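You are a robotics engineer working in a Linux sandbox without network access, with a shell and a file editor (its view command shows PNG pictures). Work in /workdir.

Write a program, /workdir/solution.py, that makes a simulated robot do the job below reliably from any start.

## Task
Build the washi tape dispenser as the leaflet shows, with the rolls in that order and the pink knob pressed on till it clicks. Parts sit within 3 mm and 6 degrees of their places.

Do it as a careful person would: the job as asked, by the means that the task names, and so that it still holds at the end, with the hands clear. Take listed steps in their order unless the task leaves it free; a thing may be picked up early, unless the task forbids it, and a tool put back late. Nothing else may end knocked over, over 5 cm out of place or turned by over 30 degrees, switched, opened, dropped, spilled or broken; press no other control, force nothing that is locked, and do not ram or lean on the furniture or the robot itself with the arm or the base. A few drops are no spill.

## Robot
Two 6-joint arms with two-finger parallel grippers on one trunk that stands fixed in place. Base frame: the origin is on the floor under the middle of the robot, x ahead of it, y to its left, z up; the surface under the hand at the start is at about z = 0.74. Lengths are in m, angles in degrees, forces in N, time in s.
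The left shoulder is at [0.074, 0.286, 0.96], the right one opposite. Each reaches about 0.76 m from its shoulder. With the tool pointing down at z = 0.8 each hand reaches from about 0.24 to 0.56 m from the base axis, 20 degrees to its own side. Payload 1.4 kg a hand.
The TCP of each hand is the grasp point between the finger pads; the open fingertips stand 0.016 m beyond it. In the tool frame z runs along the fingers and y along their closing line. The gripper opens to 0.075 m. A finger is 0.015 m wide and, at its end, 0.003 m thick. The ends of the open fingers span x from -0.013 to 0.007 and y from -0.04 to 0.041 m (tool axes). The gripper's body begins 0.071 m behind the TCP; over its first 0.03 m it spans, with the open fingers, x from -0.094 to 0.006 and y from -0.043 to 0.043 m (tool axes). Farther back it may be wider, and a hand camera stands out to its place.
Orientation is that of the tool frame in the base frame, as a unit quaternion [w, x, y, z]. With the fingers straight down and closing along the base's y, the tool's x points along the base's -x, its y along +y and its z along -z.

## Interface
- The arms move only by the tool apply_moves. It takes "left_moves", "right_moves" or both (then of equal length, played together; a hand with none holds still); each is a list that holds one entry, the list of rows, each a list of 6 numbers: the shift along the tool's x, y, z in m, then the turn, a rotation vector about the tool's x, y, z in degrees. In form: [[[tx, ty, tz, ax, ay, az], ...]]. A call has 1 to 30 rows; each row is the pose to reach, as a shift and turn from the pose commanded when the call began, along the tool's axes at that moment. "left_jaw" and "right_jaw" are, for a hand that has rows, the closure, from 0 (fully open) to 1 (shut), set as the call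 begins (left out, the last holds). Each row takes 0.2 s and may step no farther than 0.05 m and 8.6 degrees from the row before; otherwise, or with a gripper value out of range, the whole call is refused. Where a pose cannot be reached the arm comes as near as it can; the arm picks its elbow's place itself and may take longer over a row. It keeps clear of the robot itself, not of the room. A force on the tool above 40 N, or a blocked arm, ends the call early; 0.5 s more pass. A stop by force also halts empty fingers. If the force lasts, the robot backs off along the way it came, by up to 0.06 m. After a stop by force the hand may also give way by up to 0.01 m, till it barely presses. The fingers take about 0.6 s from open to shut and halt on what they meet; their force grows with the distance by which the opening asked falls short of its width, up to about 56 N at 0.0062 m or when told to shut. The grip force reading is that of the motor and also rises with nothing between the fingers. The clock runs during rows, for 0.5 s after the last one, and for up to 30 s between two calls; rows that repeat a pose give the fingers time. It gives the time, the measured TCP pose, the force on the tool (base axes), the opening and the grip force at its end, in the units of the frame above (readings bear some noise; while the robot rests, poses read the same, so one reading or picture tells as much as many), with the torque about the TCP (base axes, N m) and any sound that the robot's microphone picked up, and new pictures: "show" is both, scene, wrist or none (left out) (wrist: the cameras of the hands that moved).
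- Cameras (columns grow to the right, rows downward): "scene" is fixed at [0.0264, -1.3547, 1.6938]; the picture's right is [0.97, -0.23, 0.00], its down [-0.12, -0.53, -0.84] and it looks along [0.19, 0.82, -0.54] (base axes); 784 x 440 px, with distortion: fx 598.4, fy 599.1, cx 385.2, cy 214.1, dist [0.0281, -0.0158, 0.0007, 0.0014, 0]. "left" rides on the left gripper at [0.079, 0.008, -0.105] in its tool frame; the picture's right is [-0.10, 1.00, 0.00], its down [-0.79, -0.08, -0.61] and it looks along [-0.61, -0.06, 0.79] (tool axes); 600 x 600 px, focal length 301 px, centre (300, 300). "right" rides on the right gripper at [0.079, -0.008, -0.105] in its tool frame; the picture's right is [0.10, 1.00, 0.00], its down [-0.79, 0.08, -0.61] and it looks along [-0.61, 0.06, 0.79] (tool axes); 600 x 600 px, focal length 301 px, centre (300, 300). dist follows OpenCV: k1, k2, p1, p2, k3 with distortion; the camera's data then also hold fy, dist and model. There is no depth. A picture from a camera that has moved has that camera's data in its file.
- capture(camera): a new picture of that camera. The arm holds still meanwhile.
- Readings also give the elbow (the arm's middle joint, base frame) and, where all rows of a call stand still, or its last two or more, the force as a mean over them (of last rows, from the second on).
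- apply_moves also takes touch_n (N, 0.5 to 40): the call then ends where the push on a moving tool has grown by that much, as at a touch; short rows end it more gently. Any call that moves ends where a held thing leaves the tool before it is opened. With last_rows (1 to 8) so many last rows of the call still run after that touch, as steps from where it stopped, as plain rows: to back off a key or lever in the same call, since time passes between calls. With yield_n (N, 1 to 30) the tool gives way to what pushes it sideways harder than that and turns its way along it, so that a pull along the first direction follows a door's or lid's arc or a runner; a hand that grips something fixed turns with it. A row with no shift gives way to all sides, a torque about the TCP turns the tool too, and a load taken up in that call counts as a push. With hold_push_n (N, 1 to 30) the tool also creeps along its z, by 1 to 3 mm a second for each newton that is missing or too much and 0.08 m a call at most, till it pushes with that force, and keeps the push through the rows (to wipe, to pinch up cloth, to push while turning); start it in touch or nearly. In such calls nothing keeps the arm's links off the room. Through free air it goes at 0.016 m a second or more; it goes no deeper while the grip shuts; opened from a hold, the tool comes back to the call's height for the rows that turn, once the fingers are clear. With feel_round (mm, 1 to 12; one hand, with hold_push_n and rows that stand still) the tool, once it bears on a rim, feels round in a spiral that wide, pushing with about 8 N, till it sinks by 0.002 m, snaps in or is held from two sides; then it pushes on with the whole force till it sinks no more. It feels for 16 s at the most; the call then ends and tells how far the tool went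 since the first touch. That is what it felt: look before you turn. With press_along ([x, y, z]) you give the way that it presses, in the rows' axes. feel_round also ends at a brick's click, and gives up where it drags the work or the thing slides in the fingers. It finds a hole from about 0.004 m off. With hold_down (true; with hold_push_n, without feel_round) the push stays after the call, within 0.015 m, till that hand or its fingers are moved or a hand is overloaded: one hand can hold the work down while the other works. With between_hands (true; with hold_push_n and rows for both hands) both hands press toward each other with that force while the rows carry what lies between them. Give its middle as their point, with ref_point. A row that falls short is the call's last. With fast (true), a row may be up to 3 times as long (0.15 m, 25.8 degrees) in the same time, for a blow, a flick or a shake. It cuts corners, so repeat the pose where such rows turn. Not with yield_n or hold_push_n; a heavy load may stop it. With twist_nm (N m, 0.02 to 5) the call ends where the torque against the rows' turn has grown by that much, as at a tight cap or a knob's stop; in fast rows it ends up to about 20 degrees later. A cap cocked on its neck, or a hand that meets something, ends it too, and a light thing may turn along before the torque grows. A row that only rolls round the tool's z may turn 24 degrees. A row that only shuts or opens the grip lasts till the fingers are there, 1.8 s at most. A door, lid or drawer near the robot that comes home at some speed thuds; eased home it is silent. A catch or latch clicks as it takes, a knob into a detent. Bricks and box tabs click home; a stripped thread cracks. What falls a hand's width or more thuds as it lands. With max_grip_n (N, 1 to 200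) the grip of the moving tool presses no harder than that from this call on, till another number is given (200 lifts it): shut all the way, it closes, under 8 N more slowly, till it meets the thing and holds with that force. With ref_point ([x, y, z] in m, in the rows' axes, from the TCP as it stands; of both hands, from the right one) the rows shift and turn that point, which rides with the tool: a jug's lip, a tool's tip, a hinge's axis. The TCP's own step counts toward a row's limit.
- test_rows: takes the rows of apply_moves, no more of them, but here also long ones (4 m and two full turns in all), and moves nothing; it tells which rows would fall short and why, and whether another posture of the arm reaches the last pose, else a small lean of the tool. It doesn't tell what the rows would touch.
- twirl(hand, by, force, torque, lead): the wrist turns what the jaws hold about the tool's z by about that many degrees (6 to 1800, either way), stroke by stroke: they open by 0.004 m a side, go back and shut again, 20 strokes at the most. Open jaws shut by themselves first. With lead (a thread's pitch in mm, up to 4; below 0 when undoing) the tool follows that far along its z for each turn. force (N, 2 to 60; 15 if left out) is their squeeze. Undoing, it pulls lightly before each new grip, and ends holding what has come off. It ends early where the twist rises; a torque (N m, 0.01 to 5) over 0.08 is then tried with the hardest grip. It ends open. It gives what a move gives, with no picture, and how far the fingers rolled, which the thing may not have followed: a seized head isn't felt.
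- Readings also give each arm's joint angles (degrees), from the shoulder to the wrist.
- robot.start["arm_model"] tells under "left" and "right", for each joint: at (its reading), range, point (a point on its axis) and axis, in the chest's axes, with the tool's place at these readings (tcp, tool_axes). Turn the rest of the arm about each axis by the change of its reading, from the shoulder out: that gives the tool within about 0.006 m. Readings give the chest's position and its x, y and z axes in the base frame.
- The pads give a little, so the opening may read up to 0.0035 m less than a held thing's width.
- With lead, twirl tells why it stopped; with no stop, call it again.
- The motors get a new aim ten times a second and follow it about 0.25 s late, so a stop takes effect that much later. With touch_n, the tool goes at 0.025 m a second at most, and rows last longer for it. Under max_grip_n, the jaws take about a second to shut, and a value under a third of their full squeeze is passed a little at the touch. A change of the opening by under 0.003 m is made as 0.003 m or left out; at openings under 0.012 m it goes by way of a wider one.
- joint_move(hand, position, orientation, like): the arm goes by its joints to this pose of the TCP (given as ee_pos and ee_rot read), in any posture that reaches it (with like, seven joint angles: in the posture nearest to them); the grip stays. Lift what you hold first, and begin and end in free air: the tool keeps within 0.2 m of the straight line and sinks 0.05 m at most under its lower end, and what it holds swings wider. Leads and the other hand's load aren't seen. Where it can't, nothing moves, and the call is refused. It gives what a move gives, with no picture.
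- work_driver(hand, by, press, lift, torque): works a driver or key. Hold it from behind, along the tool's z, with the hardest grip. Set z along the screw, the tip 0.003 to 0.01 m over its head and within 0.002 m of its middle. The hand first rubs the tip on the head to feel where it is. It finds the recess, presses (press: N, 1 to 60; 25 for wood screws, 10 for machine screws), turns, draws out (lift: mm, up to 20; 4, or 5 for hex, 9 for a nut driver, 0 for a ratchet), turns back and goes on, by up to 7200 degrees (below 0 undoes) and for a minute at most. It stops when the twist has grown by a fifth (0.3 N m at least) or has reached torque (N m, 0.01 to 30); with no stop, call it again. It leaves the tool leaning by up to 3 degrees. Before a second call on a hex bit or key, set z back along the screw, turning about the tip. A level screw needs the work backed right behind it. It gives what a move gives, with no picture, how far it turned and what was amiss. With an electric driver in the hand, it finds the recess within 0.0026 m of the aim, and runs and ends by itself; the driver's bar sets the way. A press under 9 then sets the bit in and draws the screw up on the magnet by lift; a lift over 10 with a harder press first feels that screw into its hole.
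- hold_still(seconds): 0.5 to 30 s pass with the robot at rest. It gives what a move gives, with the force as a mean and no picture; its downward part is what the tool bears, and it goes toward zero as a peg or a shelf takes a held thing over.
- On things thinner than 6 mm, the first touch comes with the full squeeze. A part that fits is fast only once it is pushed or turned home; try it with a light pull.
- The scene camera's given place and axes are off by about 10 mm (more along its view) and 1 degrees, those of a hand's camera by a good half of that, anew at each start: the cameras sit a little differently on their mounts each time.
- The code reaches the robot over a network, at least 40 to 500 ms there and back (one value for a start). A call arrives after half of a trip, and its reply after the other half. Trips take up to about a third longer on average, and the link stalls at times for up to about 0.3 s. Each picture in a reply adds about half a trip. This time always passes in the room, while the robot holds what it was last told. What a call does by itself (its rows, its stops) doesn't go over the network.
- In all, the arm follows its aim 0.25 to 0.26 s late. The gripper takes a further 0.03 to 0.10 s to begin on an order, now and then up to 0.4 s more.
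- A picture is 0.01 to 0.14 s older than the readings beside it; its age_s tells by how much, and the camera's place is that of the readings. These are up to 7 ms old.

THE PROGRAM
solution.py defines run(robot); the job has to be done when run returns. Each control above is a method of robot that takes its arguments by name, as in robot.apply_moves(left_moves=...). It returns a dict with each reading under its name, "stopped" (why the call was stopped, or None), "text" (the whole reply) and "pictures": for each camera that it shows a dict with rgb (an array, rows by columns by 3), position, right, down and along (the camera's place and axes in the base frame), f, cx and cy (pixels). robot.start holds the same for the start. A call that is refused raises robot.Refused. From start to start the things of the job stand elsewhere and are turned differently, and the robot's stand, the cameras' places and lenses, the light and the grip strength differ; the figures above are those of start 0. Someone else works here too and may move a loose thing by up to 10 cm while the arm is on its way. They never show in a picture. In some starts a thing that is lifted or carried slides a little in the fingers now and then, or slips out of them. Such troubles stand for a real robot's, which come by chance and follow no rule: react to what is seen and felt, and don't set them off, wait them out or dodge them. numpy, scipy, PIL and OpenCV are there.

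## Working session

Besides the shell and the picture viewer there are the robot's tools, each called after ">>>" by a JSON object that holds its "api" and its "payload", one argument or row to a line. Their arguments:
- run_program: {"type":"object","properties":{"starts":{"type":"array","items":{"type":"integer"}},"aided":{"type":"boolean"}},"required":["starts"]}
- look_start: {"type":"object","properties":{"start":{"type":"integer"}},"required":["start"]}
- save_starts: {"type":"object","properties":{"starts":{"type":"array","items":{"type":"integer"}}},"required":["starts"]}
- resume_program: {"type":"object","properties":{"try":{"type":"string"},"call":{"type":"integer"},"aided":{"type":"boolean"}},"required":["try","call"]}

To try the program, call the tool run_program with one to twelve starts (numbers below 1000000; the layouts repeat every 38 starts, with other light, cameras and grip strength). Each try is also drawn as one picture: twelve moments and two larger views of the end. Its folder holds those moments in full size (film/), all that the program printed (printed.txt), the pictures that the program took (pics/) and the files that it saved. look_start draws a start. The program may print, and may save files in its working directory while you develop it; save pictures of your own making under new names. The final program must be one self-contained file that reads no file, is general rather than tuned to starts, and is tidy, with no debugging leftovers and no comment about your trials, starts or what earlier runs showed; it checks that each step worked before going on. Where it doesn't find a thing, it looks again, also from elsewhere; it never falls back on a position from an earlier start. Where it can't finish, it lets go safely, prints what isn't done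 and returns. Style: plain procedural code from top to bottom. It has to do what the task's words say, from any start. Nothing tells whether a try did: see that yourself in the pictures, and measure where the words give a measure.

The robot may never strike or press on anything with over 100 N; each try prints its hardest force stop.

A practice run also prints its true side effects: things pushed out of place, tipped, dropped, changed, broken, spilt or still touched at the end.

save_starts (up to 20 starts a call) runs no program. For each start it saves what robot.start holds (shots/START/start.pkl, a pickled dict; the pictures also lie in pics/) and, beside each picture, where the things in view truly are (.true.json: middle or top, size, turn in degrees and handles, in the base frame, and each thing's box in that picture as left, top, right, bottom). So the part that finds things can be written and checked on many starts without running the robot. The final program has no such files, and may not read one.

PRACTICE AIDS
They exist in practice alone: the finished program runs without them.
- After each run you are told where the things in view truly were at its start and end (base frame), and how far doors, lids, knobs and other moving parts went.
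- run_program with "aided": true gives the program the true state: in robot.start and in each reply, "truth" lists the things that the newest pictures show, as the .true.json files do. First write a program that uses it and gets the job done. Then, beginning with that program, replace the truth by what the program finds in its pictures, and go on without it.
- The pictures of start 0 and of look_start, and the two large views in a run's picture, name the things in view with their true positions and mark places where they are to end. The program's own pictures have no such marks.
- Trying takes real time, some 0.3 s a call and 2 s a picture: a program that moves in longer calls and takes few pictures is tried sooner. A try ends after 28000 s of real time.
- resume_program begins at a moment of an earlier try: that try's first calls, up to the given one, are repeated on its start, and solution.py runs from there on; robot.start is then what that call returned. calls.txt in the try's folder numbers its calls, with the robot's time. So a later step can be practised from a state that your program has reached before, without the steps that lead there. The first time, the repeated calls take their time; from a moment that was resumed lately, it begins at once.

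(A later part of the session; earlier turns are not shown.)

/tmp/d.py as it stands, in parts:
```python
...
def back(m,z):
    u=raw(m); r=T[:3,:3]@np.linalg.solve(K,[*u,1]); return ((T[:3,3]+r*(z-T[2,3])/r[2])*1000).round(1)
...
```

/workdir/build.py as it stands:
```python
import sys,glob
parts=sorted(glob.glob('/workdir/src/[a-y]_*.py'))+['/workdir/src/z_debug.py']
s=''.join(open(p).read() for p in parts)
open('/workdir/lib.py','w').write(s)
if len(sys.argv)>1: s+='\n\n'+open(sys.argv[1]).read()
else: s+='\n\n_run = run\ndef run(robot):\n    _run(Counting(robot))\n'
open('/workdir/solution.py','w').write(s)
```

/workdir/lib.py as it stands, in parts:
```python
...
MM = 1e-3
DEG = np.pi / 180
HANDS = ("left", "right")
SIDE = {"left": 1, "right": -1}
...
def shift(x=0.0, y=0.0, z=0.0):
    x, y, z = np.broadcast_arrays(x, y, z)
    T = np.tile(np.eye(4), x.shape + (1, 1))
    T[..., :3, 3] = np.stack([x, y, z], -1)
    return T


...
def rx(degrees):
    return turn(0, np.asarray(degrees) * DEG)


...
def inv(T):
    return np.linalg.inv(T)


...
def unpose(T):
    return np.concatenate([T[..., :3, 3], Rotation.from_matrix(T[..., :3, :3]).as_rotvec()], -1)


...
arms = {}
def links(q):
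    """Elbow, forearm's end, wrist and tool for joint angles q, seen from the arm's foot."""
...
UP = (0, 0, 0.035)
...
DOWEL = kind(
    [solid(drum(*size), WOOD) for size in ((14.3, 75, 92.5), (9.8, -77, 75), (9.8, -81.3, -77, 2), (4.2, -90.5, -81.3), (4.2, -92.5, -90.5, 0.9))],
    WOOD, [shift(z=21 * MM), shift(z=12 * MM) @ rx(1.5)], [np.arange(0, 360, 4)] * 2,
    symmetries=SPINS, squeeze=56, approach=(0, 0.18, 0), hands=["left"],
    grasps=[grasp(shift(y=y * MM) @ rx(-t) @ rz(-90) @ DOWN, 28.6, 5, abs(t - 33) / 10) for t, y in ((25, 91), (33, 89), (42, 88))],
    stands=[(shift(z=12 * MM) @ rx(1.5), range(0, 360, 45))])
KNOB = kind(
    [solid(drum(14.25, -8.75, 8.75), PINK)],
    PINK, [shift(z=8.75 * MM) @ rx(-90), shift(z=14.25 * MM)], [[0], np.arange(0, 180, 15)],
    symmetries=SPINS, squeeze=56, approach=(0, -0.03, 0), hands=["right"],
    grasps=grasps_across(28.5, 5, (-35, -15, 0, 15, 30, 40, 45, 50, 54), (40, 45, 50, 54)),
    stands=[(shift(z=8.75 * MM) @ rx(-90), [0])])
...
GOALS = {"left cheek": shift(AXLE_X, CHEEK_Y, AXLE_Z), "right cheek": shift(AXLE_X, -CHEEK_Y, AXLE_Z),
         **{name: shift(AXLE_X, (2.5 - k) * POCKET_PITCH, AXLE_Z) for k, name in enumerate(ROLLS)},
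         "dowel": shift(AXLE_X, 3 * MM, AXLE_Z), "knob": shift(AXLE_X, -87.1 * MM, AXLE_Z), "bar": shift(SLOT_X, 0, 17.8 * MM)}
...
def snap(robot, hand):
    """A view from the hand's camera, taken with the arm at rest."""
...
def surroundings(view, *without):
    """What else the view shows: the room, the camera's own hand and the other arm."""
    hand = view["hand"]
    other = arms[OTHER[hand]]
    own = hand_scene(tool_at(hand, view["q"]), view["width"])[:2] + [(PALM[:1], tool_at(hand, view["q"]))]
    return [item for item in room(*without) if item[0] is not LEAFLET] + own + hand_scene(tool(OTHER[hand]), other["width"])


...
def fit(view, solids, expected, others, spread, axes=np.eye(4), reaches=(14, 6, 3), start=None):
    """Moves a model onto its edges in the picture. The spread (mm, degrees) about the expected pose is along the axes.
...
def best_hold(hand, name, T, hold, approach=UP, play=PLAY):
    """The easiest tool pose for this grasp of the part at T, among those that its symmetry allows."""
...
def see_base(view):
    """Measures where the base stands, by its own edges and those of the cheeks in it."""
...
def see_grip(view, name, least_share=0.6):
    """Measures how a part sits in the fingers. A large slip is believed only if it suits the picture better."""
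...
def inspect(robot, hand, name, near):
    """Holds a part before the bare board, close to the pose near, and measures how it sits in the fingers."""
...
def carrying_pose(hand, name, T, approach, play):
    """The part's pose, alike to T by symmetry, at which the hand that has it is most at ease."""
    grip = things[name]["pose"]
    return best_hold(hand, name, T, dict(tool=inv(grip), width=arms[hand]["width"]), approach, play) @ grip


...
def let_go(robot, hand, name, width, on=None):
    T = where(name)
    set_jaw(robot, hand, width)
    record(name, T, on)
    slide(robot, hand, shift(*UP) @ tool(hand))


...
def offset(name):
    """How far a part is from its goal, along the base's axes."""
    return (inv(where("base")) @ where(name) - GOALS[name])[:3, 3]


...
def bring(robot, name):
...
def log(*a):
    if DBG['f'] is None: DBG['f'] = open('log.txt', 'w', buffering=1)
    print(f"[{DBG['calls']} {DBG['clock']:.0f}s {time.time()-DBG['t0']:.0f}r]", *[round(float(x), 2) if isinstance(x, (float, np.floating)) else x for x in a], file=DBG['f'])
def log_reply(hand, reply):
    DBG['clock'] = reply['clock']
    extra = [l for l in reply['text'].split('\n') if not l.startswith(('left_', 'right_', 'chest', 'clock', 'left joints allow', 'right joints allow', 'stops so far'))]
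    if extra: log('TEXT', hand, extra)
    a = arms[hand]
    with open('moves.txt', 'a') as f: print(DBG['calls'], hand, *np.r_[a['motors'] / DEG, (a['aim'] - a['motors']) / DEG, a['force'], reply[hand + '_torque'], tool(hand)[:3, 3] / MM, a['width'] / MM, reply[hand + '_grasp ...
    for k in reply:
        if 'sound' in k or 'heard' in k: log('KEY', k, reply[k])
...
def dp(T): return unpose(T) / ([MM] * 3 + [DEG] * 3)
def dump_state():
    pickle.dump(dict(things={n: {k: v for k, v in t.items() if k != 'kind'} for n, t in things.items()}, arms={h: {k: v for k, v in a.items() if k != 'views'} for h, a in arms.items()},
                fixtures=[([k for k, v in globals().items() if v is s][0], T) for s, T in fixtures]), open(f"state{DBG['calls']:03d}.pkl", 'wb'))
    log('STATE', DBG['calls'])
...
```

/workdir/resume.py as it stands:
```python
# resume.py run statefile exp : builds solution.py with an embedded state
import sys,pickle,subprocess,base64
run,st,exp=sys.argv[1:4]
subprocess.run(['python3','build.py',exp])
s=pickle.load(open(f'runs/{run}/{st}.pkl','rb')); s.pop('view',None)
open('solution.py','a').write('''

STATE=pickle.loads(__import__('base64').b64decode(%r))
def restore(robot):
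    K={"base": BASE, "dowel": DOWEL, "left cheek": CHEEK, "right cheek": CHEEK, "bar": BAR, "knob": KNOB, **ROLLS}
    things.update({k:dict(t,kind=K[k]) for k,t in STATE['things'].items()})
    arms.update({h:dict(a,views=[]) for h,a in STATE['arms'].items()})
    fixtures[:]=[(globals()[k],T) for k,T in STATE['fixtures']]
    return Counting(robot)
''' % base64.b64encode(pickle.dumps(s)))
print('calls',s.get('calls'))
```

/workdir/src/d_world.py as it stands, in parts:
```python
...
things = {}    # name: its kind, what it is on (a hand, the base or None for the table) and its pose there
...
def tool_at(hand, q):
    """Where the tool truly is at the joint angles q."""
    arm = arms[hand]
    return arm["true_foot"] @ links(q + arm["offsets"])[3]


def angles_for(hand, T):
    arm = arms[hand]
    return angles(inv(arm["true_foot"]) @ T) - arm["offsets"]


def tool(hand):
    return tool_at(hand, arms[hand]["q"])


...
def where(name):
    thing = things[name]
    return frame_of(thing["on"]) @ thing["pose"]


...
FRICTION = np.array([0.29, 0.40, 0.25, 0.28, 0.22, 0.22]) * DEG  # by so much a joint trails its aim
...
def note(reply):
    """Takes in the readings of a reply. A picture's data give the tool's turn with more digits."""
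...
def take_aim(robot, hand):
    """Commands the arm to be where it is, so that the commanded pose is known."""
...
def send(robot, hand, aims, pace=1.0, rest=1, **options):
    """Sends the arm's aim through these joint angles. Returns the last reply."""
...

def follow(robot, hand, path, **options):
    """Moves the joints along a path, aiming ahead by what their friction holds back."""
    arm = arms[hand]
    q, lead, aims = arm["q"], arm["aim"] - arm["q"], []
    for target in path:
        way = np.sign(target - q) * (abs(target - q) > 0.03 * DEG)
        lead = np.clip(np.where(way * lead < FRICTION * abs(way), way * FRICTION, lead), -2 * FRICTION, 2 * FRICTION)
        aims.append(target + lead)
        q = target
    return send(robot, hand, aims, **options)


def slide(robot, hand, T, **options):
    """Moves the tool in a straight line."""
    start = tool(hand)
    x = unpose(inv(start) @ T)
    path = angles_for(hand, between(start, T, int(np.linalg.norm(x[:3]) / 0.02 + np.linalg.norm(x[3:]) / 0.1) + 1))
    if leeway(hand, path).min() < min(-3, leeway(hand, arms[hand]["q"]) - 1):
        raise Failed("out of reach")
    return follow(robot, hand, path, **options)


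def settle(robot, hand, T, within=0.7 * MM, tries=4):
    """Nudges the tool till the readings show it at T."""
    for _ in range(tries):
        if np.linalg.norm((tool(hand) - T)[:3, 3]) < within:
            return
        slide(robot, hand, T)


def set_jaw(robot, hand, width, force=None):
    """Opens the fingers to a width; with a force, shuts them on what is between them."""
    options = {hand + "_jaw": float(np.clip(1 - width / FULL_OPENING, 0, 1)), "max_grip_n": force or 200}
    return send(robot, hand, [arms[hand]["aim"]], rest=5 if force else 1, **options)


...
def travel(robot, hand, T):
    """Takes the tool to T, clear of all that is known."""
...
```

View /workdir/start0/pics/000_scene.png

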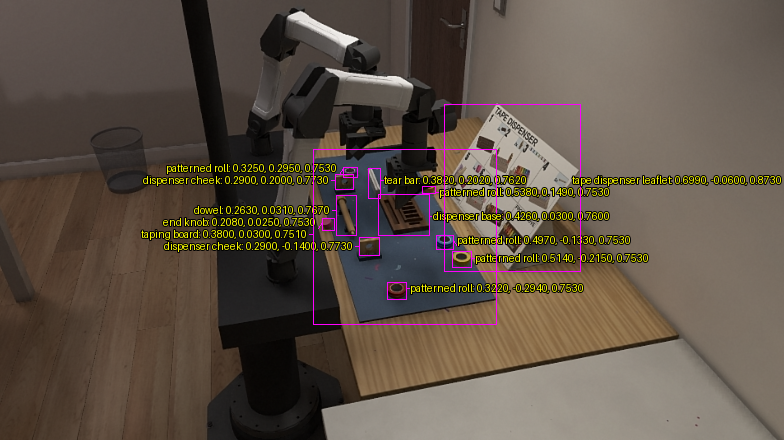

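```bash
cd /workdir && ls runs | tail -8 && for r in 021 022 023; do ls runs/${r}_*/ | tr '\n' ' ' | cut -c1-600; echo; tail -32 runs/${r}_*/log.txt | cut -c1-260; echo; done; cat show.py off.py exp/feel.py
```

```text
017_start0
018_start0
019_start0
020_start0
021_start0
022_start0
023_start0
024_start0
calls.txt film film.png log.txt moves.txt pics printed.txt solution.py state038.pkl v000.fit v000.jpg v000.pkl v001.fit v001.jpg v001.pkl v002.fit v002.jpg v002.pkl v003.fit v003.jpg v003.pkl v004.fit v004.jpg v004.pkl v005.fit v005.jpg v005.pkl v006.fit v006.jpg v006.pkl v007.fit v007.jpg v007.pkl v008.fit v008.jpg v008.pkl v009.fit v009.jpg v009.pkl v010.fit v010.jpg v010.pkl v011.fit v011.jpg v011.pkl v012.fit v012.jpg v012.pkl 

[20 529s 28r] VIEW 4 left
[20 529s 28r] base 0.96 [-2.12  1.46 -2.17  0.17  0.24 -0.23]
[20 529s 28r] grip dowel 0.79 [-0.11 -0.07  0.41  0.01 -0.13  0.02]
[20 529s 28r] grip wide dowel 0.8 [-0.22 -0.07  0.57  0.03 -0.14  0.05]
[20 529s 28r] dowel at [ -0.05 180.06  -0.79  -0.05   0.     0.35] [  0.44 100.06  -0.72] [ 0.3  0.2 -1.2]
[22 532s 30r] VIEW 5 left
[22 532s 30r] base 0.87 [-0.65  0.12 -0.26  0.08  0.28 -0.09]
[22 532s 30r] grip dowel 0.81 [-0.11 -0.01  0.17 -0.02 -0.   -0.03]
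[22 532s 31r] grip wide dowel 0.81 [-0.15 -0.    0.23 -0.02 -0.01 -0.03]
[22 532s 31r] dowel at [ -0.58 178.06  -0.05   0.19  -0.3    0.03] [-0.54 98.06 -0.31] [-0.1  0.3 -0.5]
[24 535s 33r] VIEW 6 left
[24 535s 33r] base 0.95 [ 0.15  0.36  0.11  0.07  0.   -0.08]
[24 535s 33r] dowel at [ -0.81 161.73  -1.56   0.11  -0.09  -0.01] [-0.82 81.73 -1.71] [ 0.6 -0.9 -0.1]
[26 538s 37r] VIEW 7 left
[26 538s 37r] base 0.94 [ 0.13 -0.68  0.2  -0.05 -0.14  0.02]
[26 538s 37r] dowel at [ -0.97 140.49  -1.17   0.21   0.23  -0.02] [-0.99 60.5  -1.47] [-0.6  0.   0.1]
[28 542s 44r] VIEW 8 left
[28 542s 44r] base 0.91 [ 0.96 -0.97  0.36 -0.17 -0.13  0.36]
[28 542s 44r] dowel at [-1.17 81.54 -1.44  0.33 -0.04 -0.32] [-1.62  1.54 -1.9 ] [ 0.5  0.6 -0.3]
[30 546s 49r] VIEW 9 left
[30 546s 50r] base 0.99 [-0.28 -0.9  -0.16 -0.32  0.06 -0.31]
[30 546s 50r] dowel at [-0.09 25.71 -1.26  0.56 -0.23  0.18] [  0.17 -54.29  -2.04] [-1.4  0.6 -0.3]
[32 549s 54r] VIEW 10 left
[32 549s 54r] base 0.98 [ 0.36  0.49  0.46 -0.02  0.1  -0.04]
[32 549s 54r] dowel at [ 1.35 13.05 -0.91  0.19 -0.4   0.25] [  1.7  -66.94  -1.17] [-0.3 -0.2  1.2]
[34 552s 58r] VIEW 11 left
[34 552s 58r] base 0.95 [-0.33  0.04 -0.09 -0.02 -0.12  0.11]
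[34 552s 58r] dowel at [-1.09  3.55 -0.65  0.12  0.31 -0.09] [ -1.21 -76.45  -0.82] [-0.6 -0.2 -0.3]
[36 555s 62r] VIEW 12 left
[36 555s 62r] base 0.93 [ 0.2  -0.61 -0.2  -0.02  0.11 -0.04]
[36 555s 62r] dowel at [ 0.78 -0.33 -1.01] [-0.3  0.5  0.7]
[38 558s 64r] STATE 38

calls.txt film film.png log.txt moves.txt pics printed.txt solution.py state033.pkl state061.pkl state091.pkl v000.fit v000.jpg v000.pkl v001.fit v001.jpg v001.pkl v002.fit v002.jpg v002.pkl v003.fit v003.jpg v003.pkl v004.fit v004.jpg v004.pkl v005.fit v005.jpg v005.pkl v006.fit v006.jpg v006.pkl v007.fit v007.jpg v007.pkl v008.fit v008.jpg v008.pkl v009.fit v009.jpg v009.pkl v010.fit v010.jpg v010.pkl v011.fit v011.jpg v011.pkl v012.fit v012.jpg v012.pkl v013.fit v013.jpg v013.pkl v014.fit v014.jpg v014.pkl v015.fit v015.jpg v015.pkl v016.fit v016.jpg v016.pkl v017.fit v017.jpg v017.pkl v018

[75 639s 138r] grip knob 0.85 [ 0.    0.04 -0.06  0.03  0.24 -0.03]
[75 639s 138r] grip wide knob 0.85 [-0.15  0.04  0.21  0.01  0.27 -0.01]
[75 639s 138r] push 6 [ 1.02 -1.14  0.03] [-1.5  2.8  2.4] [ 2.5 -1.6 -0.8] [array([ 2.1 , -2.04,  2.83]), array([-0.12,  0.32, -1.76])]
[77 643s 145r] VIEW 24 right
[77 643s 145r] base 0.83 [-0.26  0.05 -0.28 -0.05 -0.06  0.05]
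[77 643s 145r] grip knob 0.85 [-0.02  0.03 -0.   -0.06  0.06  0.07]
[77 643s 145r] grip wide knob 0.78 [ 0.02  0.01 -0.08 -0.04  0.07  0.05]
[77 643s 145r] push 9 [ 1.45 -1.03 -0.53] [-2.2  2.4  4.4] [ 1.5 -3.2  0.2] [array([ 2.12, -2.08,  2.52]), array([ 0.04,  0.56, -2.47])]
[79 647s 152r] VIEW 25 right
[79 647s 152r] base 0.83 [-0.    0.21  0.05 -0.01  0.05 -0.01]
[79 647s 152r] grip knob 0.93 [-0.11 -0.08  0.2   0.07 -0.15 -0.09]
[79 647s 152r] push 12 [ 1.4  -1.   -0.77] [-3.7  5.4  5.5] [ 0.3 -4.3  0.4] [array([ 2.25, -2.31,  2.5 ]), array([ 0.22,  0.79, -2.48])]
[81 650s 158r] VIEW 26 right
[81 650s 158r] base 0.84 [ 0.24  0.43 -0.14 -0.04 -0.03  0.  ]
[81 650s 158r] grip knob 0.88 [-0.05 -0.03  0.02 -0.04 -0.16  0.05]
[81 650s 158r] grip wide knob 0.89 [-0.17  0.    0.26 -0.05 -0.19  0.07]
[81 650s 158r] push 15 [ 1.57 -0.96 -0.76] [-4.2  5.6  6.6] [-1.8 -5.8  1.4] [array([ 2.3 , -2.85,  2.66]), array([ 0.68,  1.42, -2.39])]
[83 654s 165r] VIEW 27 right
[83 654s 165r] base 0.85 [ 0.13  0.18 -0.02 -0.01  0.02  0.01]
[83 654s 165r] grip knob 0.87 [ 0.02  0.02 -0.03  0.01  0.03 -0.02]
[83 654s 165r] grip wide knob 0.91 [-0.1   0.04  0.21 -0.01 -0.    0.01]
[83 654s 165r] push 18 [ 1.53 -0.87 -0.66] [-5.4  7.1  7.3] [-0.4 -4.9  1.4] [array([ 2.6 , -2.87,  2.78]), array([ 0.77,  1.73, -2.3 ])]
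[85 658s 172r] VIEW 28 right
[85 658s 172r] base 0.82 [ 0.52  0.4  -0.47 -0.1  -0.02  0.02]
[85 658s 172r] grip knob 0.91 [-0.02  0.03  0.06  0.01 -0.05 -0.01]
[85 658s 172r] push 22 [ 1.48 -0.69 -0.75] [-4.8  6.9  7.8] [-1.6 -7.7  2.7] [array([ 2.76, -2.97,  2.64]), array([ 1.24,  2.39, -2.62])]
[87 662s 179r] VIEW 29 right
[87 662s 179r] base 0.84 [ 0.04 -1.94  0.13  0.09  0.25 -0.17]
[87 662s 179r] grip knob 0.93 [-0.12 -0.04  0.2  -0.02  0.28  0.03]
[87 662s 179r] push 0 [-0.38 -0.72 -0.46] [ 0.2 -0.5  1.3] [ 0.  -0.1  0.7] [array([ 2.64, -0.68,  2.96]), array([-0.51,  0.22, -2.25])]
[91 668s 183r] VIEW 30 right
[91 668s 183r] STATE 91

calls.txt film film.png log.txt moves.txt pics printed.txt solution.py state033.pkl state067.pkl state099.pkl v000.fit v000.jpg v000.pkl v001.fit v001.jpg v001.pkl v002.fit v002.jpg v002.pkl v003.fit v003.jpg v003.pkl v004.fit v004.jpg v004.pkl v005.fit v005.jpg v005.pkl v006.fit v006.jpg v006.pkl v007.fit v007.jpg v007.pkl v008.fit v008.jpg v008.pkl v009.fit v009.jpg v009.pkl v010.fit v010.jpg v010.pkl v011.fit v011.jpg v011.pkl v012.fit v012.jpg v012.pkl v013.fit v013.jpg v013.pkl v014.fit v014.jpg v014.pkl v015.fit v015.jpg v015.pkl v016.fit v016.jpg v016.pkl v017.fit v017.jpg v017.pkl v018

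[84 653s 151r] base 0.7 [ 0.13  1.37  0.28  0.04 -0.    0.04]
[84 653s 151r] grip knob 0.69 [-0.05  0.    0.1   0.02  0.08 -0.02]
[84 653s 151r] grip wide knob 0.71 [ 0.09 -0.03 -0.16 -0.05 -0.32  0.06]
[84 653s 151r] push 18 [-0.99 -6.14 -3.24] [-0.6 17.5  4. ] [  1.5 -18.3   1.1] [array([-0.23,  0.72,  0.69]), array([-0.42, -1.27, -0.53])] [array([ 1.93, -1.57,  1.59]), array([-0.17,  7.09,  1.12])]
[86 657s 158r] VIEW 24 right
[86 657s 158r] base 0.69 [-0.23  0.81  0.39  0.13  0.02  0.09]
[86 657s 158r] grip knob 0.73 [-0.08 -0.04 -0.12 -0.07  0.18  0.08]
[86 657s 158r] grip wide knob 0.73 [-0.04 -0.02 -0.21 -0.05  0.32  0.06]
[86 657s 158r] push 21 [-1.02 -5.95 -3.15] [-0.9 19.6  2.9] [  2.1 -20.5   1. ] [array([-0.36,  0.89,  0.79]), array([-0.36, -1.24, -0.51])] [array([ 2.06, -2.48,  2.25]), array([-0.29,  8.13,  1.31])]
[88 661s 164r] VIEW 25 right
[88 661s 164r] base 0.84 [-0.33  0.47 -0.05  0.31 -0.03 -0.11]
[88 661s 164r] grip knob 0.58 [-0.94 -0.12 -1.47 -0.05  3.09  0.06]
[88 661s 164r] grip wide knob 0.53 [-0.75 -0.01 -1.65  0.06  4.79 -0.07]
[88 661s 164r] push 24 [-1.41 -4.87 -3.82] [-0.3 22.1  3.8] [  1.2 -22.8   0.7] [array([-0.32,  0.8 ,  1.03]), array([-0.46, -1.81, -0.66])] [array([ 2.18, -3.28,  2.14]), array([-1.2 ,  9.57,  0.19])]
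[90 664s 170r] still moving [ 0.42 -0.01  0.23  0.04 -0.26  0.08]
[91 666s 173r] VIEW 26 right
[91 666s 173r] base 0.67 [ 0.3   0.18  0.44 -0.13 -0.18  0.02]
[91 666s 173r] grip knob 0.21 [ 0.03  0.55  0.09  0.01  0.03 -0.01]
[91 666s 173r] grip wide knob 0.36 [ 0.65  0.3  -5.35 -0.22  1.36  0.27]
[91 666s 173r] push 27 [-7.34  1.03 -8.65] [ 0.5 22.2  3.6] [ -0.5 -22.4  -1. ] [array([-0.4 ,  0.4 ,  0.85]), array([ 0.1 , -2.76, -0.63])] [array([ 0.83, -8.79,  3.03]), array([-6.77, 15.88, -3.88])]
[93 670s 178r] VIEW 27 right
[93 670s 178r] base 0.66 [-0.22  0.81  0.03  0.    0.08  0.  ]
[93 670s 178r] grip knob 0.11 [-0.31  0.11 -0.2  -0.01  0.2   0.01]
[93 670s 178r] grip wide knob 0.29 [-0.19  0.11 -3.61 -0.14 -1.5   0.21]
[93 670s 178r] push 30 [-7.7   1.13 -8.61] [ 0.4 24.1  2.1] [  0.4 -25.1   1.1] [array([-0.43,  0.24,  1.08]), array([ 0.07, -2.98, -0.94])] [array([ 1.27, -9.78,  3.6 ]), array([-7.3 , 16.82, -3.79])]
[95 675s 186r] VIEW 28 right
[95 675s 186r] base 0.69 [ 1.61  0.83 -1.37 -0.45  0.02 -0.67]
[95 675s 186r] grip knob 0.15 [-0.66 -0.09 -0.08  0.17  1.18 -0.21]
[95 675s 186r] grip wide knob 0.36 [-0.59  0.07 -3.07 -0.04  0.2   0.05]
[95 675s 186r] push 0 [-6.11 -6.48 -6.65] [1.4 0.6 2.4] [-0.8 -0.2 -1.4] [array([-0.64,  1.17,  0.49]), array([-0.16, -2.28, -1.59])] [array([ 2.17, -0.04,  1.46]), array([-5.2 , 10.09, -2.59])]
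[99 681s 192r] VIEW 29 right
[99 681s 192r] STATE 99

import sys,pickle,cv2,numpy as np,os
# show.py run cols scale n[:x0,y0,x1,y1] ...
run,cols,sc=sys.argv[1],int(sys.argv[2]),float(sys.argv[3]); ims=[]
for a in sys.argv[4:]:
    n,*c=a.split(':'); raw=n.endswith('r'); n=int(n.rstrip('r')); im=cv2.imread(f'runs/{run}/v{n:03d}.jpg'); im=(255*(im/255.)**0.75).astype(np.uint8)
    im=cv2.resize(im,None,fx=sc,fy=sc,interpolation=cv2.INTER_CUBIC if sc>1 else cv2.INTER_AREA)
    if os.path.exists(f'runs/{run}/v{n:03d}.fit') and not raw:
        f=open(f'runs/{run}/v{n:03d}.fit','rb')
        while True:
            try: uv,good=pickle.load(f)
            except EOFError: break
            for u,g in zip(uv,good): cv2.circle(im,tuple(((599.5-u)*sc*16-8).astype(int).tolist()),12 if sc>1 else 6,(0,255,0) if g else (0,0,255),-1,cv2.LINE_AA,4)
    if c:
        x0,y0,x1,y1=[int(int(v)*sc) for v in c[0].split(',')]; im=im[y0:y1,x0:x1].copy()
    cv2.putText(im,str(n),(4,18),0,0.6,(255,255,0),2); ims.append(im)
H=max(i.shape[0] for i in ims); W=max(i.shape[1] for i in ims)
ims=[cv2.copyMakeBorder(i,0,H-i.shape[0],0,W-i.shape[1],0) for i in ims]
while len(ims)%cols: ims.append(0*ims[0])
cv2.imwrite('v/m.jpg',np.vstack([np.hstack(ims[i:i+cols]) for i in range(0,len(ims),cols)]),[1,90])
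import os,sys
exec(open('/workdir/lib.py').read())
FITS=[]
def log(*a):
    if VERB: print(*[round(float(x),2) if isinstance(x,(float,np.floating)) else x for x in a])
VERB=False
def log_fit(view,T,points,good): FITS.append((view,pixels(view,carry(inv(view['camera'])@T,points)),good))
KINDS={"base": BASE, "dowel": DOWEL, "left cheek": CHEEK, "right cheek": CHEEK, "bar": BAR, "knob": KNOB, **ROLLS}
def load(run,n,state=True):
    s=pickle.load(open(f'/workdir/runs/{run}/v{n:03d}.pkl','rb')); v=s['view']
    v['image']=np.ascontiguousarray(cv2.imread(f'/workdir/runs/{run}/v{n:03d}.jpg')[::-1,::-1,::-1]).astype(np.float32)
    if state:
        things.clear(); things.update({k:dict(dict(on=None),**t,kind=KINDS[k]) if 'on' not in t else dict(t,kind=KINDS[k]) for k,t in s['things'].items()})
        arms.clear(); arms.update({h:dict(a,views=[]) for h,a in s['arms'].items()})
        fixtures[:]=[(globals()[k],T) for k,T in s['fixtures']]
    return v
def pic(view,sc=1,crop=None,fits=True,im=None):
    im=view['image'] if im is None else im
    im=(255*(im[::-1,::-1,::-1].clip(0,255)/255.)**0.75).astype(np.uint8); im=cv2.resize(im,None,fx=sc,fy=sc,interpolation=cv2.INTER_CUBIC if sc>1 else cv2.INTER_AREA)
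    for v,uv,good in FITS if fits else []:
        if v is view:
            for u,g in zip(uv,good): cv2.circle(im,tuple(((599.5-u)*sc*16-8).astype(int).tolist()),12 if sc>1 else 6,(0,255,0) if g else (0,0,255),-1,cv2.LINE_AA,4)
    if crop: x0,y0,x1,y1=[int(c*sc) for c in crop]; im=im[y0:y1,x0:x1]
    return im
def sheet(ims,cols):
    H=max(i.shape[0] for i in ims); W=max(i.shape[1] for i in ims)
    ims=[cv2.copyMakeBorder(i,0,H-i.shape[0],0,W-i.shape[1],0) for i in ims]
    while len(ims)%cols: ims.append(0*ims[0])
    cv2.imwrite('/workdir/v/m.jpg',np.vstack([np.hstack(ims[i:i+cols]) for i in range(0,len(ims),cols)]),[1,90])

LAY=pickle.load(open('/workdir/layouts.pkl','rb'))
def layout(k):
    load('010_start0',19)
    for a in arms.values(): a.update(true_foot=a['foot'],offsets=np.zeros(6),q=a['park'],width=0.075)
    L=LAY[k]; get=lambda n:[t for t in L if t['name']==n]
    d=get('dowel')[0]['centre']; B=shift(d[0]+.163,d[1],BOARD_TOP); del fixtures[2:]
    for t in things.values(): t.update(on=None,pose=None)
    place_base(B)
    things['dowel']['pose']=B@shift(-.163,0,.021); fixtures.append((DOWEL_RESTS,where('dowel')))
    for h in HANDS: things[h+' cheek']['pose']=B@shift(-.136,.17*SIDE[h],.033); fixtures.append((CHEEK_HOLDER,where(h+' cheek')))
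    def tilt(t): return ry(-t['tilt'])
    for n,t in zip(ROLLS,get('patterned roll')): things[n]['pose']=shift(*t['centre'])@tilt(t)@rx(-90)
    for t in get('end knob'): things['knob']['pose']=shift(*t['centre'][:2],t['centre'][2]+.001)@tilt(t)@rx(-90)
    for t in get('tear bar'): things['bar']['pose']=shift(*t['centre'][:2],t['centre'][2]-.002*(t['tilt']<10))@rz(t['yaw']+90)@ry(t['tilt'])
def feel(robot, hand, way, force, width):
    R=read_now(hand)
    reply=send(robot,hand,[arms[hand]['aim']],rest=2,hold_push_n=force,feel_round=width,press_along=(tool(hand)[:3,:3].T@way).tolist())
    return reply
def read_now(hand): return arms[hand]['foot']@links(arms[hand]['motors'])[3]
def run(robot):
    robot=restore(robot); hand='left'; name='left cheek'
    hold=CHEEK['grasps'][1]
    pick(robot,hand,name,hold)
    for i in range(2): see_grip(snap(robot,hand),name); log('grip',dp(things[name]['pose']))
    goal = inv(where("base")) @ carrying_pose(hand, name, where("base") @ GOALS[name], UP, 3 * MM)
    def miss(): return dp(shift(*-goal[:3, 3]) @ inv(where("base")) @ where(name) @ inv(goal) @ shift(*goal[:3, 3]))
    bring_to(robot, hand, name, where("base") @ shift(z=0.028) @ goal, travel)
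    for dx,dy in [(0,0),(1.5,0),(0,1.5),(-1.5,-1.5),(2,-2),(-2.5,1),(0,0)]:
        see_base(snap(robot,hand))
        bring_to(robot, hand, name, where("base") @ shift(dx*MM,dy*MM,0.011) @ goal)
        log('TRY',dx,dy,miss())
        r=feel(robot,hand,np.array([0,0,-1.]),8,3)
        log('after',r['stopped'],miss())
        take_aim(robot,hand)
        log('synced',miss())
        see_base(snap(robot,hand)); log('seen',miss())
        slide(robot,hand,shift(z=0.028-miss()[2]*MM)@tool(hand))
```

```bash
cd /workdir && grep -n "VIEW\|knob \[" runs/023_start0/log.txt | sed -n 12,30p | cut -c1-150; python3 show.py 023_start0 2 2 16r:130,130,470,470 17r:130,130,470,470 18r:130,130,470,470 29r:130,130,470,470; tail -3 runs/023_start0/calls.txt | cut -c1-200; sed -n 290,300p runs/023_start0/calls.txt | cut -c1-160
```

```text
44:[37 562s 59r] VIEW 11 right
48:[44 576s 67r] VIEW 12 right
52:[50 588s 74r] VIEW 13 right
56:[57 604s 85r] VIEW 14 right
59:[61 613s 92r] VIEW 15 left
62:[68 624s 101r] VIEW 16 right
66:[68 624s 101r] knob [  1.71 -22.78   1.06] [-0.2 -0.9  0.4]
67:[70 627s 106r] VIEW 17 right
71:[70 627s 106r] knob [ -3.27 -15.57  -4.9 ] [-0.7  0.1 -0.3]
72:[74 634s 116r] VIEW 18 right
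77:[76 637s 122r] VIEW 19 right
82:[78 641s 128r] VIEW 20 right
87:[80 645s 136r] VIEW 21 right
92:[82 649s 144r] VIEW 22 right
97:[84 653s 151r] VIEW 23 right
102:[86 657s 158r] VIEW 24 right
107:[88 661s 164r] VIEW 25 right
113:[91 666s 173r] VIEW 26 right
118:[93 670s 178r] VIEW 27 right
324 678.3 s apply_moves
325 679.9 s apply_moves
326 681.1 s apply_moves
290 615.9 s apply_moves
291 617.3 s apply_moves
292 618.6 s apply_moves
293 619.9 s apply_moves
294 622.4 s apply_moves
295 623.5 s apply_moves
296 625.4 s apply_moves
297 626.6 s apply_moves
298 628.5 s apply_moves
299 630.0 s apply_moves
300 632.3 s apply_moves
```

View /workdir/v/m.jpg

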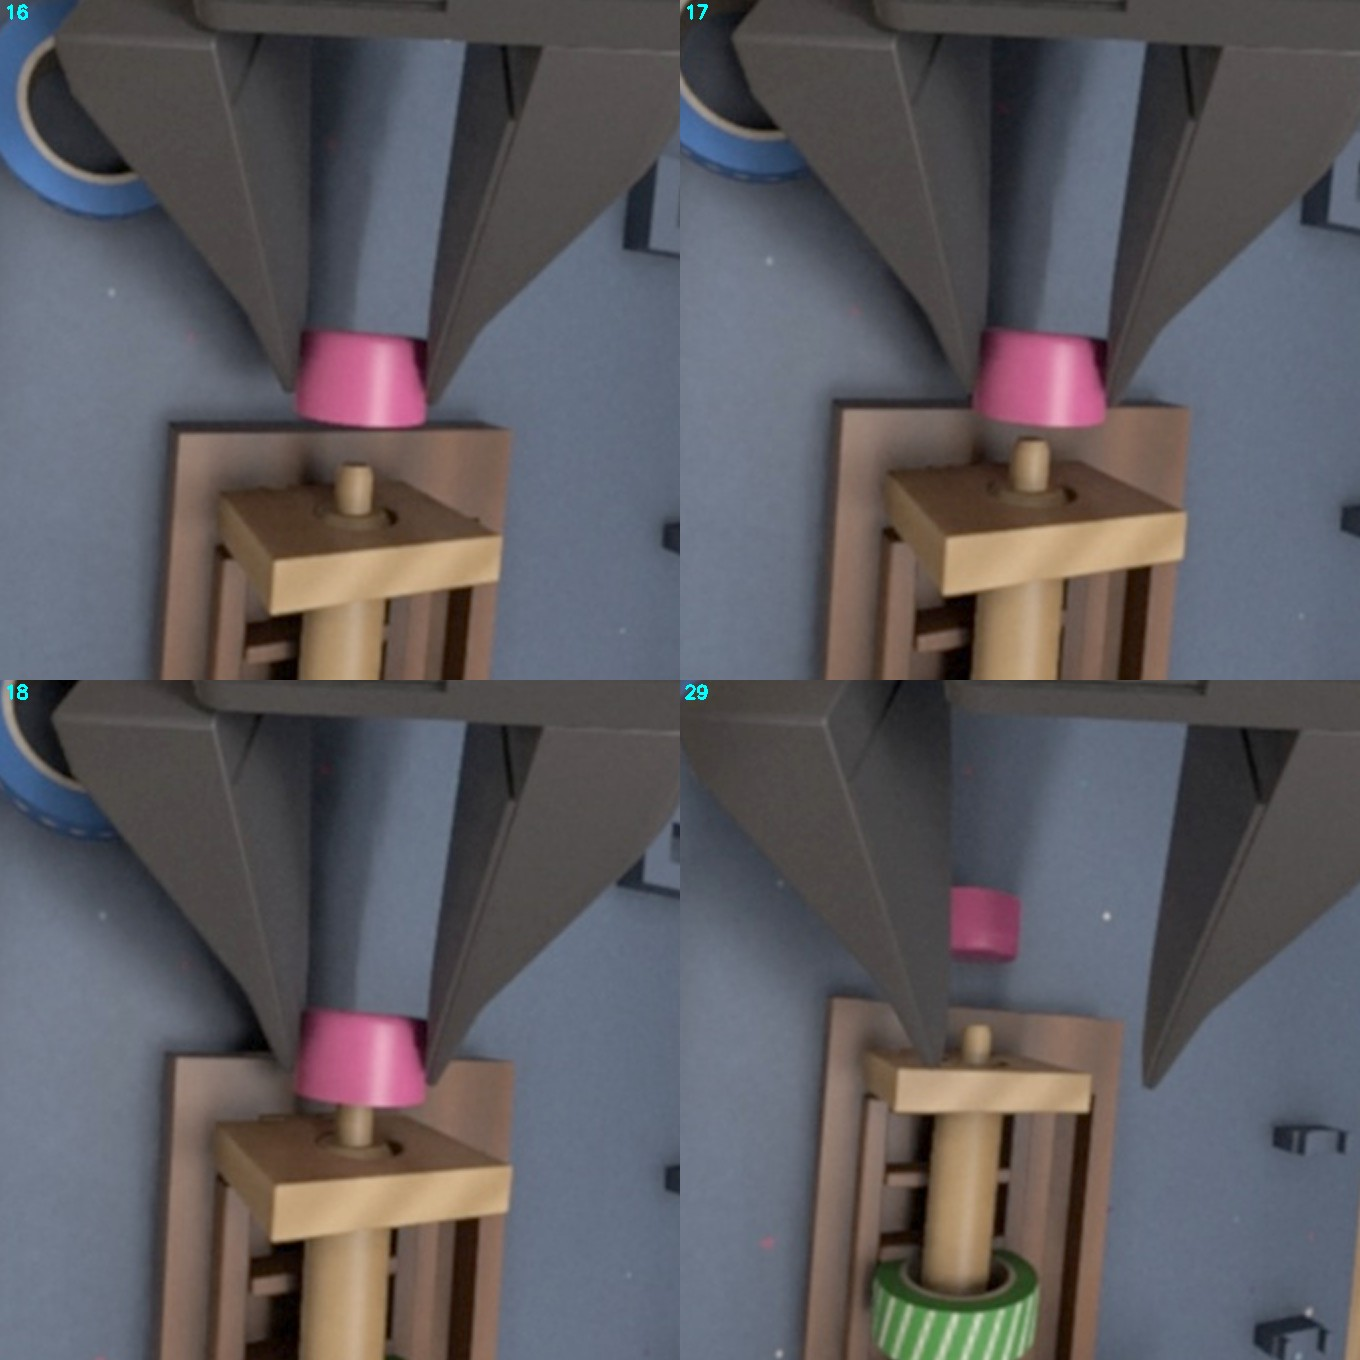

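```bash
cd /workdir && python3 - <<'E'
import re
p='src/d_world.py'; s=open(p).read()
old=s[s.index('def follow(robot'):s.index('def slide(robot')]
new='''def follow(robot, hand, path, **options):
    """Moves the joints along a path, aiming ahead by what their friction holds back."""
    arm = arms[hand]
    q, lead, aims = arm["q"], np.clip(arm["aim"] - arm["q"], -2 * FRICTION, 2 * FRICTION), []
    for target in path:
        way = np.sign(target - q) * (abs(target - q) > 0.03 * DEG)
        sticking = np.maximum(way * lead - FRICTION, 0) * np.exp(-abs(target - q) / (0.7 * DEG))
        lead = np.where(way == 0, lead, way * (FRICTION + sticking))
        aims.append(target + lead)
        q = target
    return send(robot, hand, aims, **options)


'''
open(p,'w').write(s.replace(old,new))
E
cat > exp/a.py <<'E'
STIFFNESS=np.array([75,75,75,14,12,10])
def both(robot,aims,n=5):
    rows={}
    for h in HANDS:
        way=np.linspace(arms[h]['aim'],aims[h],n+1)[1:]; way=np.vstack([way,way[-1:],way[-1:]])
        rows[h+'_moves']=[(unpose(inv(links(arms[h]["aim"])[3]) @ links(way)[3]) / ([1] * 3 + [DEG] * 3)).tolist()]
        arms[h]['aim']=aims[h]
    reply=robot.apply_moves(**rows); note(reply)
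    for h in HANDS: log_reply(h,reply)
    return reply
def press(robot, hand, name, hold):
    goal = where("base") @ GOALS[name]
    spin = inv(goal) @ carrying_pose(hand, name, goal, KNOB["approach"], 3 * MM)
    peg=np.zeros(3)
    def tool_for(out, x=0, z=0): return where("base") @ shift(*peg) @ shift(x, -out, z) @ GOALS[name] @ spin @ inv(things[name]["pose"])
    def look():
        view=snap(robot,hand); see_base(view); see_grip(view,name)
        T,share=fit(view,DOWEL['solids'][2:],where('base')@GOALS['dowel'],surroundings(view,'dowel')+[(DOWEL['solids'][:2],where('dowel'))],(1,3,0.3,.01,.01,.01),reaches=(8,4,3))
        log('peg',share,dp(inv(where('base')@GOALS['dowel'])@T)[:3],'knob',offset(name)/MM,dp(inv(where('base')@GOALS[name]@spin)@where(name))[3:],arms[hand]['force'])
        return T,share
    inspect(robot, hand, name, shift(z=0.02,y=-0.03) @ goal @ spin)
    travel(robot, hand, tool_for(0.025))
    things['dowel']['pose']=GOALS['dowel']
    hold=DOWEL['grasps'][1]; set_jaw(robot,'left',0.042)
    travel(robot,'left',shift(*UP)@best_hold('left','dowel',where('dowel'),hold)); see_base(snap(robot,'left'))
    T=best_hold('left','dowel',where('dowel'),hold); slide(robot,'left',T); settle(robot,'left',T); set_jaw(robot,'left',0,56)
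    things['dowel']['pose']=GOALS['dowel']
    dump_state()
    good=0
    for attempt in range(10):
        T,share=look()
        if share>0.6: peg[:]=(inv(where('base')@GOALS['dowel'])@T)[:3,3]*[1,0,0]+[0,0,-0.5*MM]
        slide(robot,hand,tool_for(0.014),pace=0.2); settle(robot,hand,tool_for(0.014),0.8*MM,3)
        log('standoff',offset(name)/MM)
        k=np.arange(26); r=np.clip((k-3)/18,0,1)*2.2*MM*(k<24)
        follow(robot,hand,angles_for(hand,tool_for(np.interp(k,[0,4,25],[0.012,0.005,0.002]),0.7*r*np.cos(k*np.pi/4),r*np.sin(k*np.pi/4))))
        look()
        if offset(name)[1]>-5*MM:
            good+=1; log('ENTERED',attempt)
            if good>=5: break
        slide(robot,hand,tool_for(0.02),pace=0.2)
    else: return
    q0={h:arms[h]['aim'] for h in HANDS}; T0={h:tool(h) for h in HANDS}
    def lead(h,F):
        q=arms[h]['q']; p=inv(tool(h))@where('dowel')
        J=((tool_at(h,q+1e-5*np.eye(6))-tool(h))@p)[:,:3,3]/1e-5
        return J@(where('base')[:3,:3]@[0,-SIDE[h]*F,-0.12*F])/STIFFNESS
    for d in (3,6,9,12,15,18,21,24,27,30,0):
        if d==0 or not heard:
          r=both(robot,{h:q0[h]+lead(h,d) for h in HANDS},n=5 if d else 12)
          if 'click' in r['text']: heard.append(1)
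          try: look()
          except Failed as e: log(e)
          log('push',d,arms['left']['force'],arms['right']['force'],[ (tool(h)-T0[h])[:3,3]/MM for h in HANDS])
          if r['stopped']: break
    set_jaw(robot,'left',0.045); let_go(robot,hand,name,0.045,'base'); snap(robot,hand)
def run(robot):
    robot=restore(robot)
    for hand in HANDS: take_aim(robot,hand)
    things['yellow'].update(on=None,pose=shift(.447,-.255,.7535)@rx(-90))
    things['dowel']['pose']=shift(.255,.033,.7665)
    for name in ["dowel","knob"]:
        try: bring(robot,name)
        except Failed as e: log("GAVE UP",name,e); return
        dump_state()
heard=[]
E
python3 resume.py 019_start0 state170 exp/a.py
```

```text
calls None
```

>>> {"api": "resume_program", "payload": {
  "try": "019_start0",
  "call": 227
}}

```text
start 0: the program ran to its end; ended at 778 s after 136 calls; force stops 0; side effects: washi dowel is still touched; washi knob is still touched; picture: runs/025_start0/film.png
truly, at the start (base frame, m): dispenser cheek middle [0.29, 0.2, 0.773], turned -90.0 degrees; dispenser cheek middle [0.29, -0.14, 0.773], turned -90.0 degrees; patterned roll middle [0.322, -0.294, 0.753], turned 170.0 degrees; patterned roll middle [0.538, 0.149, 0.753], turned 106.0 degrees; patterned roll middle [0.514, -0.215, 0.753], turned -54.0 degrees; patterned roll middle [0.483, 0.283, 0.753], turned -63.0 degrees; patterned roll middle [0.497, -0.133, 0.753], turned -130.0 degrees; patterned roll middle [0.325, 0.295, 0.753], turned 110.0 degrees; dowel middle [0.263, 0.031, 0.767], turned 0.0 degrees; tear bar middle [0.382, 0.202, 0.762], turned 88.0 degrees; end knob middle [0.208, 0.025, 0.753], turned 154.0 degrees; taping board middle [0.38, 0.03,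 0.751], turned -90.0 degrees; dispenser base middle [0.426, 0.03, 0.76], turned -90.0 degrees; tape dispenser leaflet middle [0.699, -0.06, 0.873], turned -86.0 degrees
truly, at the end (base frame, m): dispenser cheek middle [0.441, 0.104, 0.777], turned -90.0 degrees; dispenser cheek middle [0.441, -0.042, 0.778], turned -90.0 degrees; patterned roll middle [0.44, 0.083, 0.784], turned -1.0 degrees; patterned roll middle [0.441, 0.062, 0.784], turned 0.0 degrees; patterned roll middle [0.455, -0.261, 0.753], turned -53.0 degrees; patterned roll middle [0.44, 0.019, 0.784], turned 0.0 degrees; patterned roll middle [0.497, -0.133, 0.753], turned -130.0 degrees; patterned roll middle [0.325, 0.295, 0.753], turned 110.0 degrees; dowel middle [0.442, 0.038, 0.784], turned 0.0 degrees; tear bar middle [0.382, 0.202, 0.762], turned 89.0 degrees; end knob middle [0.443, -0.076, 0.784], turned 179.0 degrees; dispenser base middle [0.427, 0.03, 0.76], turned -90.0 degrees; taping board middle [0.38, 0.03, 0.751], turned -90.0 degrees; tape dispenser leaflet middle [0.699, -0.06, 0.873], turned -86.0 degrees
```

```bash
cd /workdir && sed -n '/STATE 33/,$p' runs/025_start0/log.txt | grep -v "grip\|VIEW\| base " | cut -c1-200; grep -c . runs/025_start0/log.txt; grep STATE runs/025_start0/log.txt
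```

```text
169
[31 549s 60r] STATE 31
[63 618s 120r] STATE 63
[136 778s 404r] STATE 136
```

```bash
cd /workdir && sed -n '/STATE 31/,$p' runs/025_start0/log.txt | grep -v " base " | cut -c1-170 | head -90
```

```text
[31 549s 60r] STATE 31
[31 549s 61r] plan knob right 0 1.29 6.38 [ 340.   -300.    754.75  -90.     -0.     -0.  ]
[35 560s 66r] VIEW 11 right
[35 560s 67r] measure knob 0.96 1.0 0.93 [ 1.04 -0.78  0.52] [ 0.46 -3.47  0.87]
[37 564s 69r] at grasp [-0.03 -0.89  1.28  0.3   0.39  0.2 ]
[38 566s 71r] width 27.3 28.5
[41 572s 78r] VIEW 12 right
[41 572s 78r] grip knob 0.95 [-0.24  0.15 -0.48  0.03  0.23  0.02]
[42 574s 80r] set down [-0.23  0.81  1.47 -0.    0.17  0.01]
[44 577s 83r] plan knob right 7 0.41 2.23 None
[47 585s 89r] still moving [ 0.14 -0.06  0.2  -0.62 -0.12 -0.24]
[48 587s 90r] VIEW 13 right
[48 587s 90r] measure knob 1.0 1.0 0.82 [ 0.   -0.58 -0.  ] [ 1.46 -0.2   0.19]
[49 589s 91r] at grasp [-0.1   0.63 -0.79 -0.19 -0.01  0.31]
[50 591s 94r] width 27.8 28.5
[53 600s 103r] VIEW 14 right
[53 600s 103r] grip knob 0.89 [ 0.43 -0.07 -0.55 -0.14 -0.28  0.17]
[53 600s 103r] grip wide knob 0.85 [ 0.69 -0.07 -1.01 -0.14 -0.2   0.16]
[58 610s 112r] still moving [-0.1  -0.02  0.22 -0.41  0.24  0.09]
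[59 611s 114r] VIEW 15 left
[63 618s 120r] STATE 63
[64 619s 121r] VIEW 16 right
[64 619s 121r] grip knob 0.84 [ 0.23  0.   -0.21  0.05  0.13 -0.06]
[64 619s 121r] grip wide knob 0.81 [ 0.4   0.   -0.54  0.07  0.24 -0.08]
[64 619s 121r] peg 0.66 [ 1.02  1.23 -0.07] knob [  4.62 -22.73  -0.37] [ 0.63 -0.64  0.19] [-1.1 -0.8  0.4]
[66 623s 125r] standoff [  1.04 -14.32  -0.72]
[68 630s 136r] VIEW 17 right
[68 630s 137r] grip knob 0.68 [-0.07  0.03 -0.    0.09 -0.06 -0.11]
[68 630s 137r] grip wide knob 0.67 [-0.12  0.04  0.06  0.11 -0.09 -0.13]
[68 630s 137r] peg 0.0 [0. 0. 0.] knob [ 2.24 -8.53 -2.5 ] [-0.69 -0.01  0.03] [ 0.5 -3.3  0.3]
[70 634s 142r] VIEW 18 right
[70 634s 142r] grip knob 0.9 [ 0.08  0.04 -0.21  0.    0.16 -0.  ]
[70 634s 142r] grip wide knob 0.82 [ 0.07  0.06 -0.19 -0.04  0.2   0.05]
[70 634s 142r] peg 0.29 [0.02 2.46 0.01] knob [ -0.02 -19.19  -0.26] [ 0.16 -0.1  -0.35] [-1.1  1.   0.3]
[74 640s 149r] standoff [  1.18 -14.02  -0.1 ]
[76 647s 162r] VIEW 19 right
[76 647s 162r] grip knob 0.79 [ 0.02 -0.08  0.   -0.03 -0.2   0.04]
[76 647s 162r] grip wide knob 0.81 [-0.18 -0.09  0.45 -0.01 -0.66  0.01]
[76 647s 162r] peg 0.0 [0. 0. 0.] knob [ 1.18 -1.83  0.33] [-0.27  0.03  0.12] [ 0.7 -0.1 -0.9]
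[76 647s 162r] ENTERED 1
[78 650s 167r] VIEW 20 right
[78 650s 167r] grip knob 0.9 [ 0.11  0.06 -0.22 -0.    0.02  0.  ]
[78 650s 167r] peg 0.5 [ 1.59  2.16 -0.06] knob [  0.88 -18.85   0.22] [-0.04 -0.02  0.01] [-0.9  0.4  1.1]
[81 655s 173r] standoff [  1.07 -14.14  -0.5 ]
[83 662s 187r] VIEW 21 right
[83 662s 187r] grip knob 0.94 [-0.14 -0.09  0.21 -0.01 -0.26  0.01]
[83 662s 187r] peg 0.0 [-0.  0.  0.] knob [ 1.33 -0.6   0.1 ] [-0.19 -0.09 -0.36] [ 1.2  1.3 -0.1]
[83 662s 187r] ENTERED 2
[85 666s 193r] VIEW 22 right
[85 666s 193r] grip knob 0.91 [ 0.01  0.12  0.01  0.08  0.7  -0.1 ]
[85 666s 193r] peg 0.62 [ 1.92  2.29 -0.09] knob [ -1.53 -19.19  -2.63] [-0.05  0.67 -0.67] [-0.2  0.2  0.7]
[89 672s 202r] standoff [  2.1  -14.29  -1.01]
[91 680s 214r] VIEW 23 right
[91 680s 214r] grip knob 0.68 [ 0.05 -0.01 -0.05  0.08 -0.35 -0.1 ]
[91 680s 214r] grip wide knob 0.66 [-0.03 -0.04  0.12  0.05 -0.47 -0.06]
[91 680s 214r] peg 0.0 [0. 0. 0.] knob [ 2.04 -8.47 -2.61] [-0.22  0.4   0.81] [-1.6 -2.4  0.1]
[93 683s 220r] VIEW 24 right
[93 683s 220r] grip knob 0.96 [ 0.08  0.03 -0.19 -0.05  0.13  0.07]
[93 683s 220r] peg 0.32 [-0.54  2.53  0.04] knob [  1.36 -18.99  -1.47] [-0.11  0.21 -0.3 ] [ 0.4  0.2 -0.1]
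[97 688s 227r] standoff [  0.44 -14.49  -2.11]
[99 696s 239r] VIEW 25 right
[99 696s 239r] grip knob 0.61 [-0.13 -0.06  0.29  0.08 -0.2  -0.09]
[99 696s 239r] grip wide knob 0.61 [-0.32 -0.07  0.64  0.04 -0.4  -0.05]
[99 696s 239r] peg 0.0 [ 0. -0.  0.] knob [ 2.45 -8.25 -4.23] [-0.27  0.46  1.01] [ 1.4 -1.3  0.1]
[101 699s 244r] VIEW 26 right
[101 699s 244r] grip knob 1.0 [ 0.05  0.04 -0.17 -0.13 -0.04  0.15]
[101 699s 244r] peg 0.19 [-0.17  0.67  0.01] knob [  1.81 -18.94  -0.38] [ 0.   -0.02  0.02] [ 0.8 -0.2 -0.2]
[105 706s 253r] standoff [  1.32 -13.77  -0.53]
[107 713s 266r] VIEW 27 right
[107 713s 266r] grip knob 0.62 [-0.04 -0.02  0.14  0.12  0.09 -0.14]
[107 713s 266r] grip wide knob 0.62 [-0.12 -0.02  0.28  0.11  0.06 -0.13]
[107 713s 266r] peg 0.0 [ 0. -0.  0.] knob [ 3.01 -7.96 -2.07] [-0.36  0.42  0.52] [-0.1 -1.3 -0.8]
[109 716s 274r] VIEW 28 right
[109 716s 274r] grip knob 0.96 [ 0.1   0.04 -0.22 -0.12 -0.09  0.14]
[109 716s 274r] peg 0.24 [-0.48  0.43  0.03] knob [  1.43 -18.94  -0.54] [-0.08  0.38  0.13] [ 0.3  0.8 -0.5]
[113 723s 285r] standoff [  4.49 -13.45   2.37]
[115 730s 300r] VIEW 29 right
[115 730s 300r] grip knob 0.62 [-0.15 -0.1   0.28  0.06  0.27 -0.07]
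[115 730s 300r] grip wide knob 0.62 [-0.32 -0.1   0.57  0.04  0.24 -0.05]
[115 730s 300r] peg 0.0 [-0. -0.  0.] knob [ 3.66 -7.43 -3.13] [-0.52  0.19  0.45] [ 2.1 -2.1 -0.2]
[117 734s 306r] VIEW 30 right
[117 734s 306r] grip knob 0.88 [ 0.1   0.02 -0.18 -0.06 -0.19  0.07]
[117 734s 306r] grip wide knob 0.88 [ 0.21  0.01 -0.38 -0.06 -0.13  0.07]
[117 734s 306r] peg 0.05 [ 0.2  -0.38 -0.01] knob [  0.76 -18.54  -0.11] [0.22 0.42 0.36] [ 0.3 -0.1  0.1]
[118 735s 310r] standoff [  1.75 -13.42  -0.77]
[120 743s 325r] VIEW 31 right
[120 743s 325r] grip knob 0.58 [ 0.04  0.01  0.06  0.05 -0.11 -0.06]
[120 743s 325r] grip wide knob 0.68 [-0.31 -0.07  0.77  0.04 -0.67 -0.05]
[120 743s 325r] peg 0.0 [0. 0. 0.] knob [ 1.65 -1.92 -0.73] [-0.    0.15  0.52] [ 1.4 -0.4 -1.3]
[120 743s 325r] ENTERED 7
```

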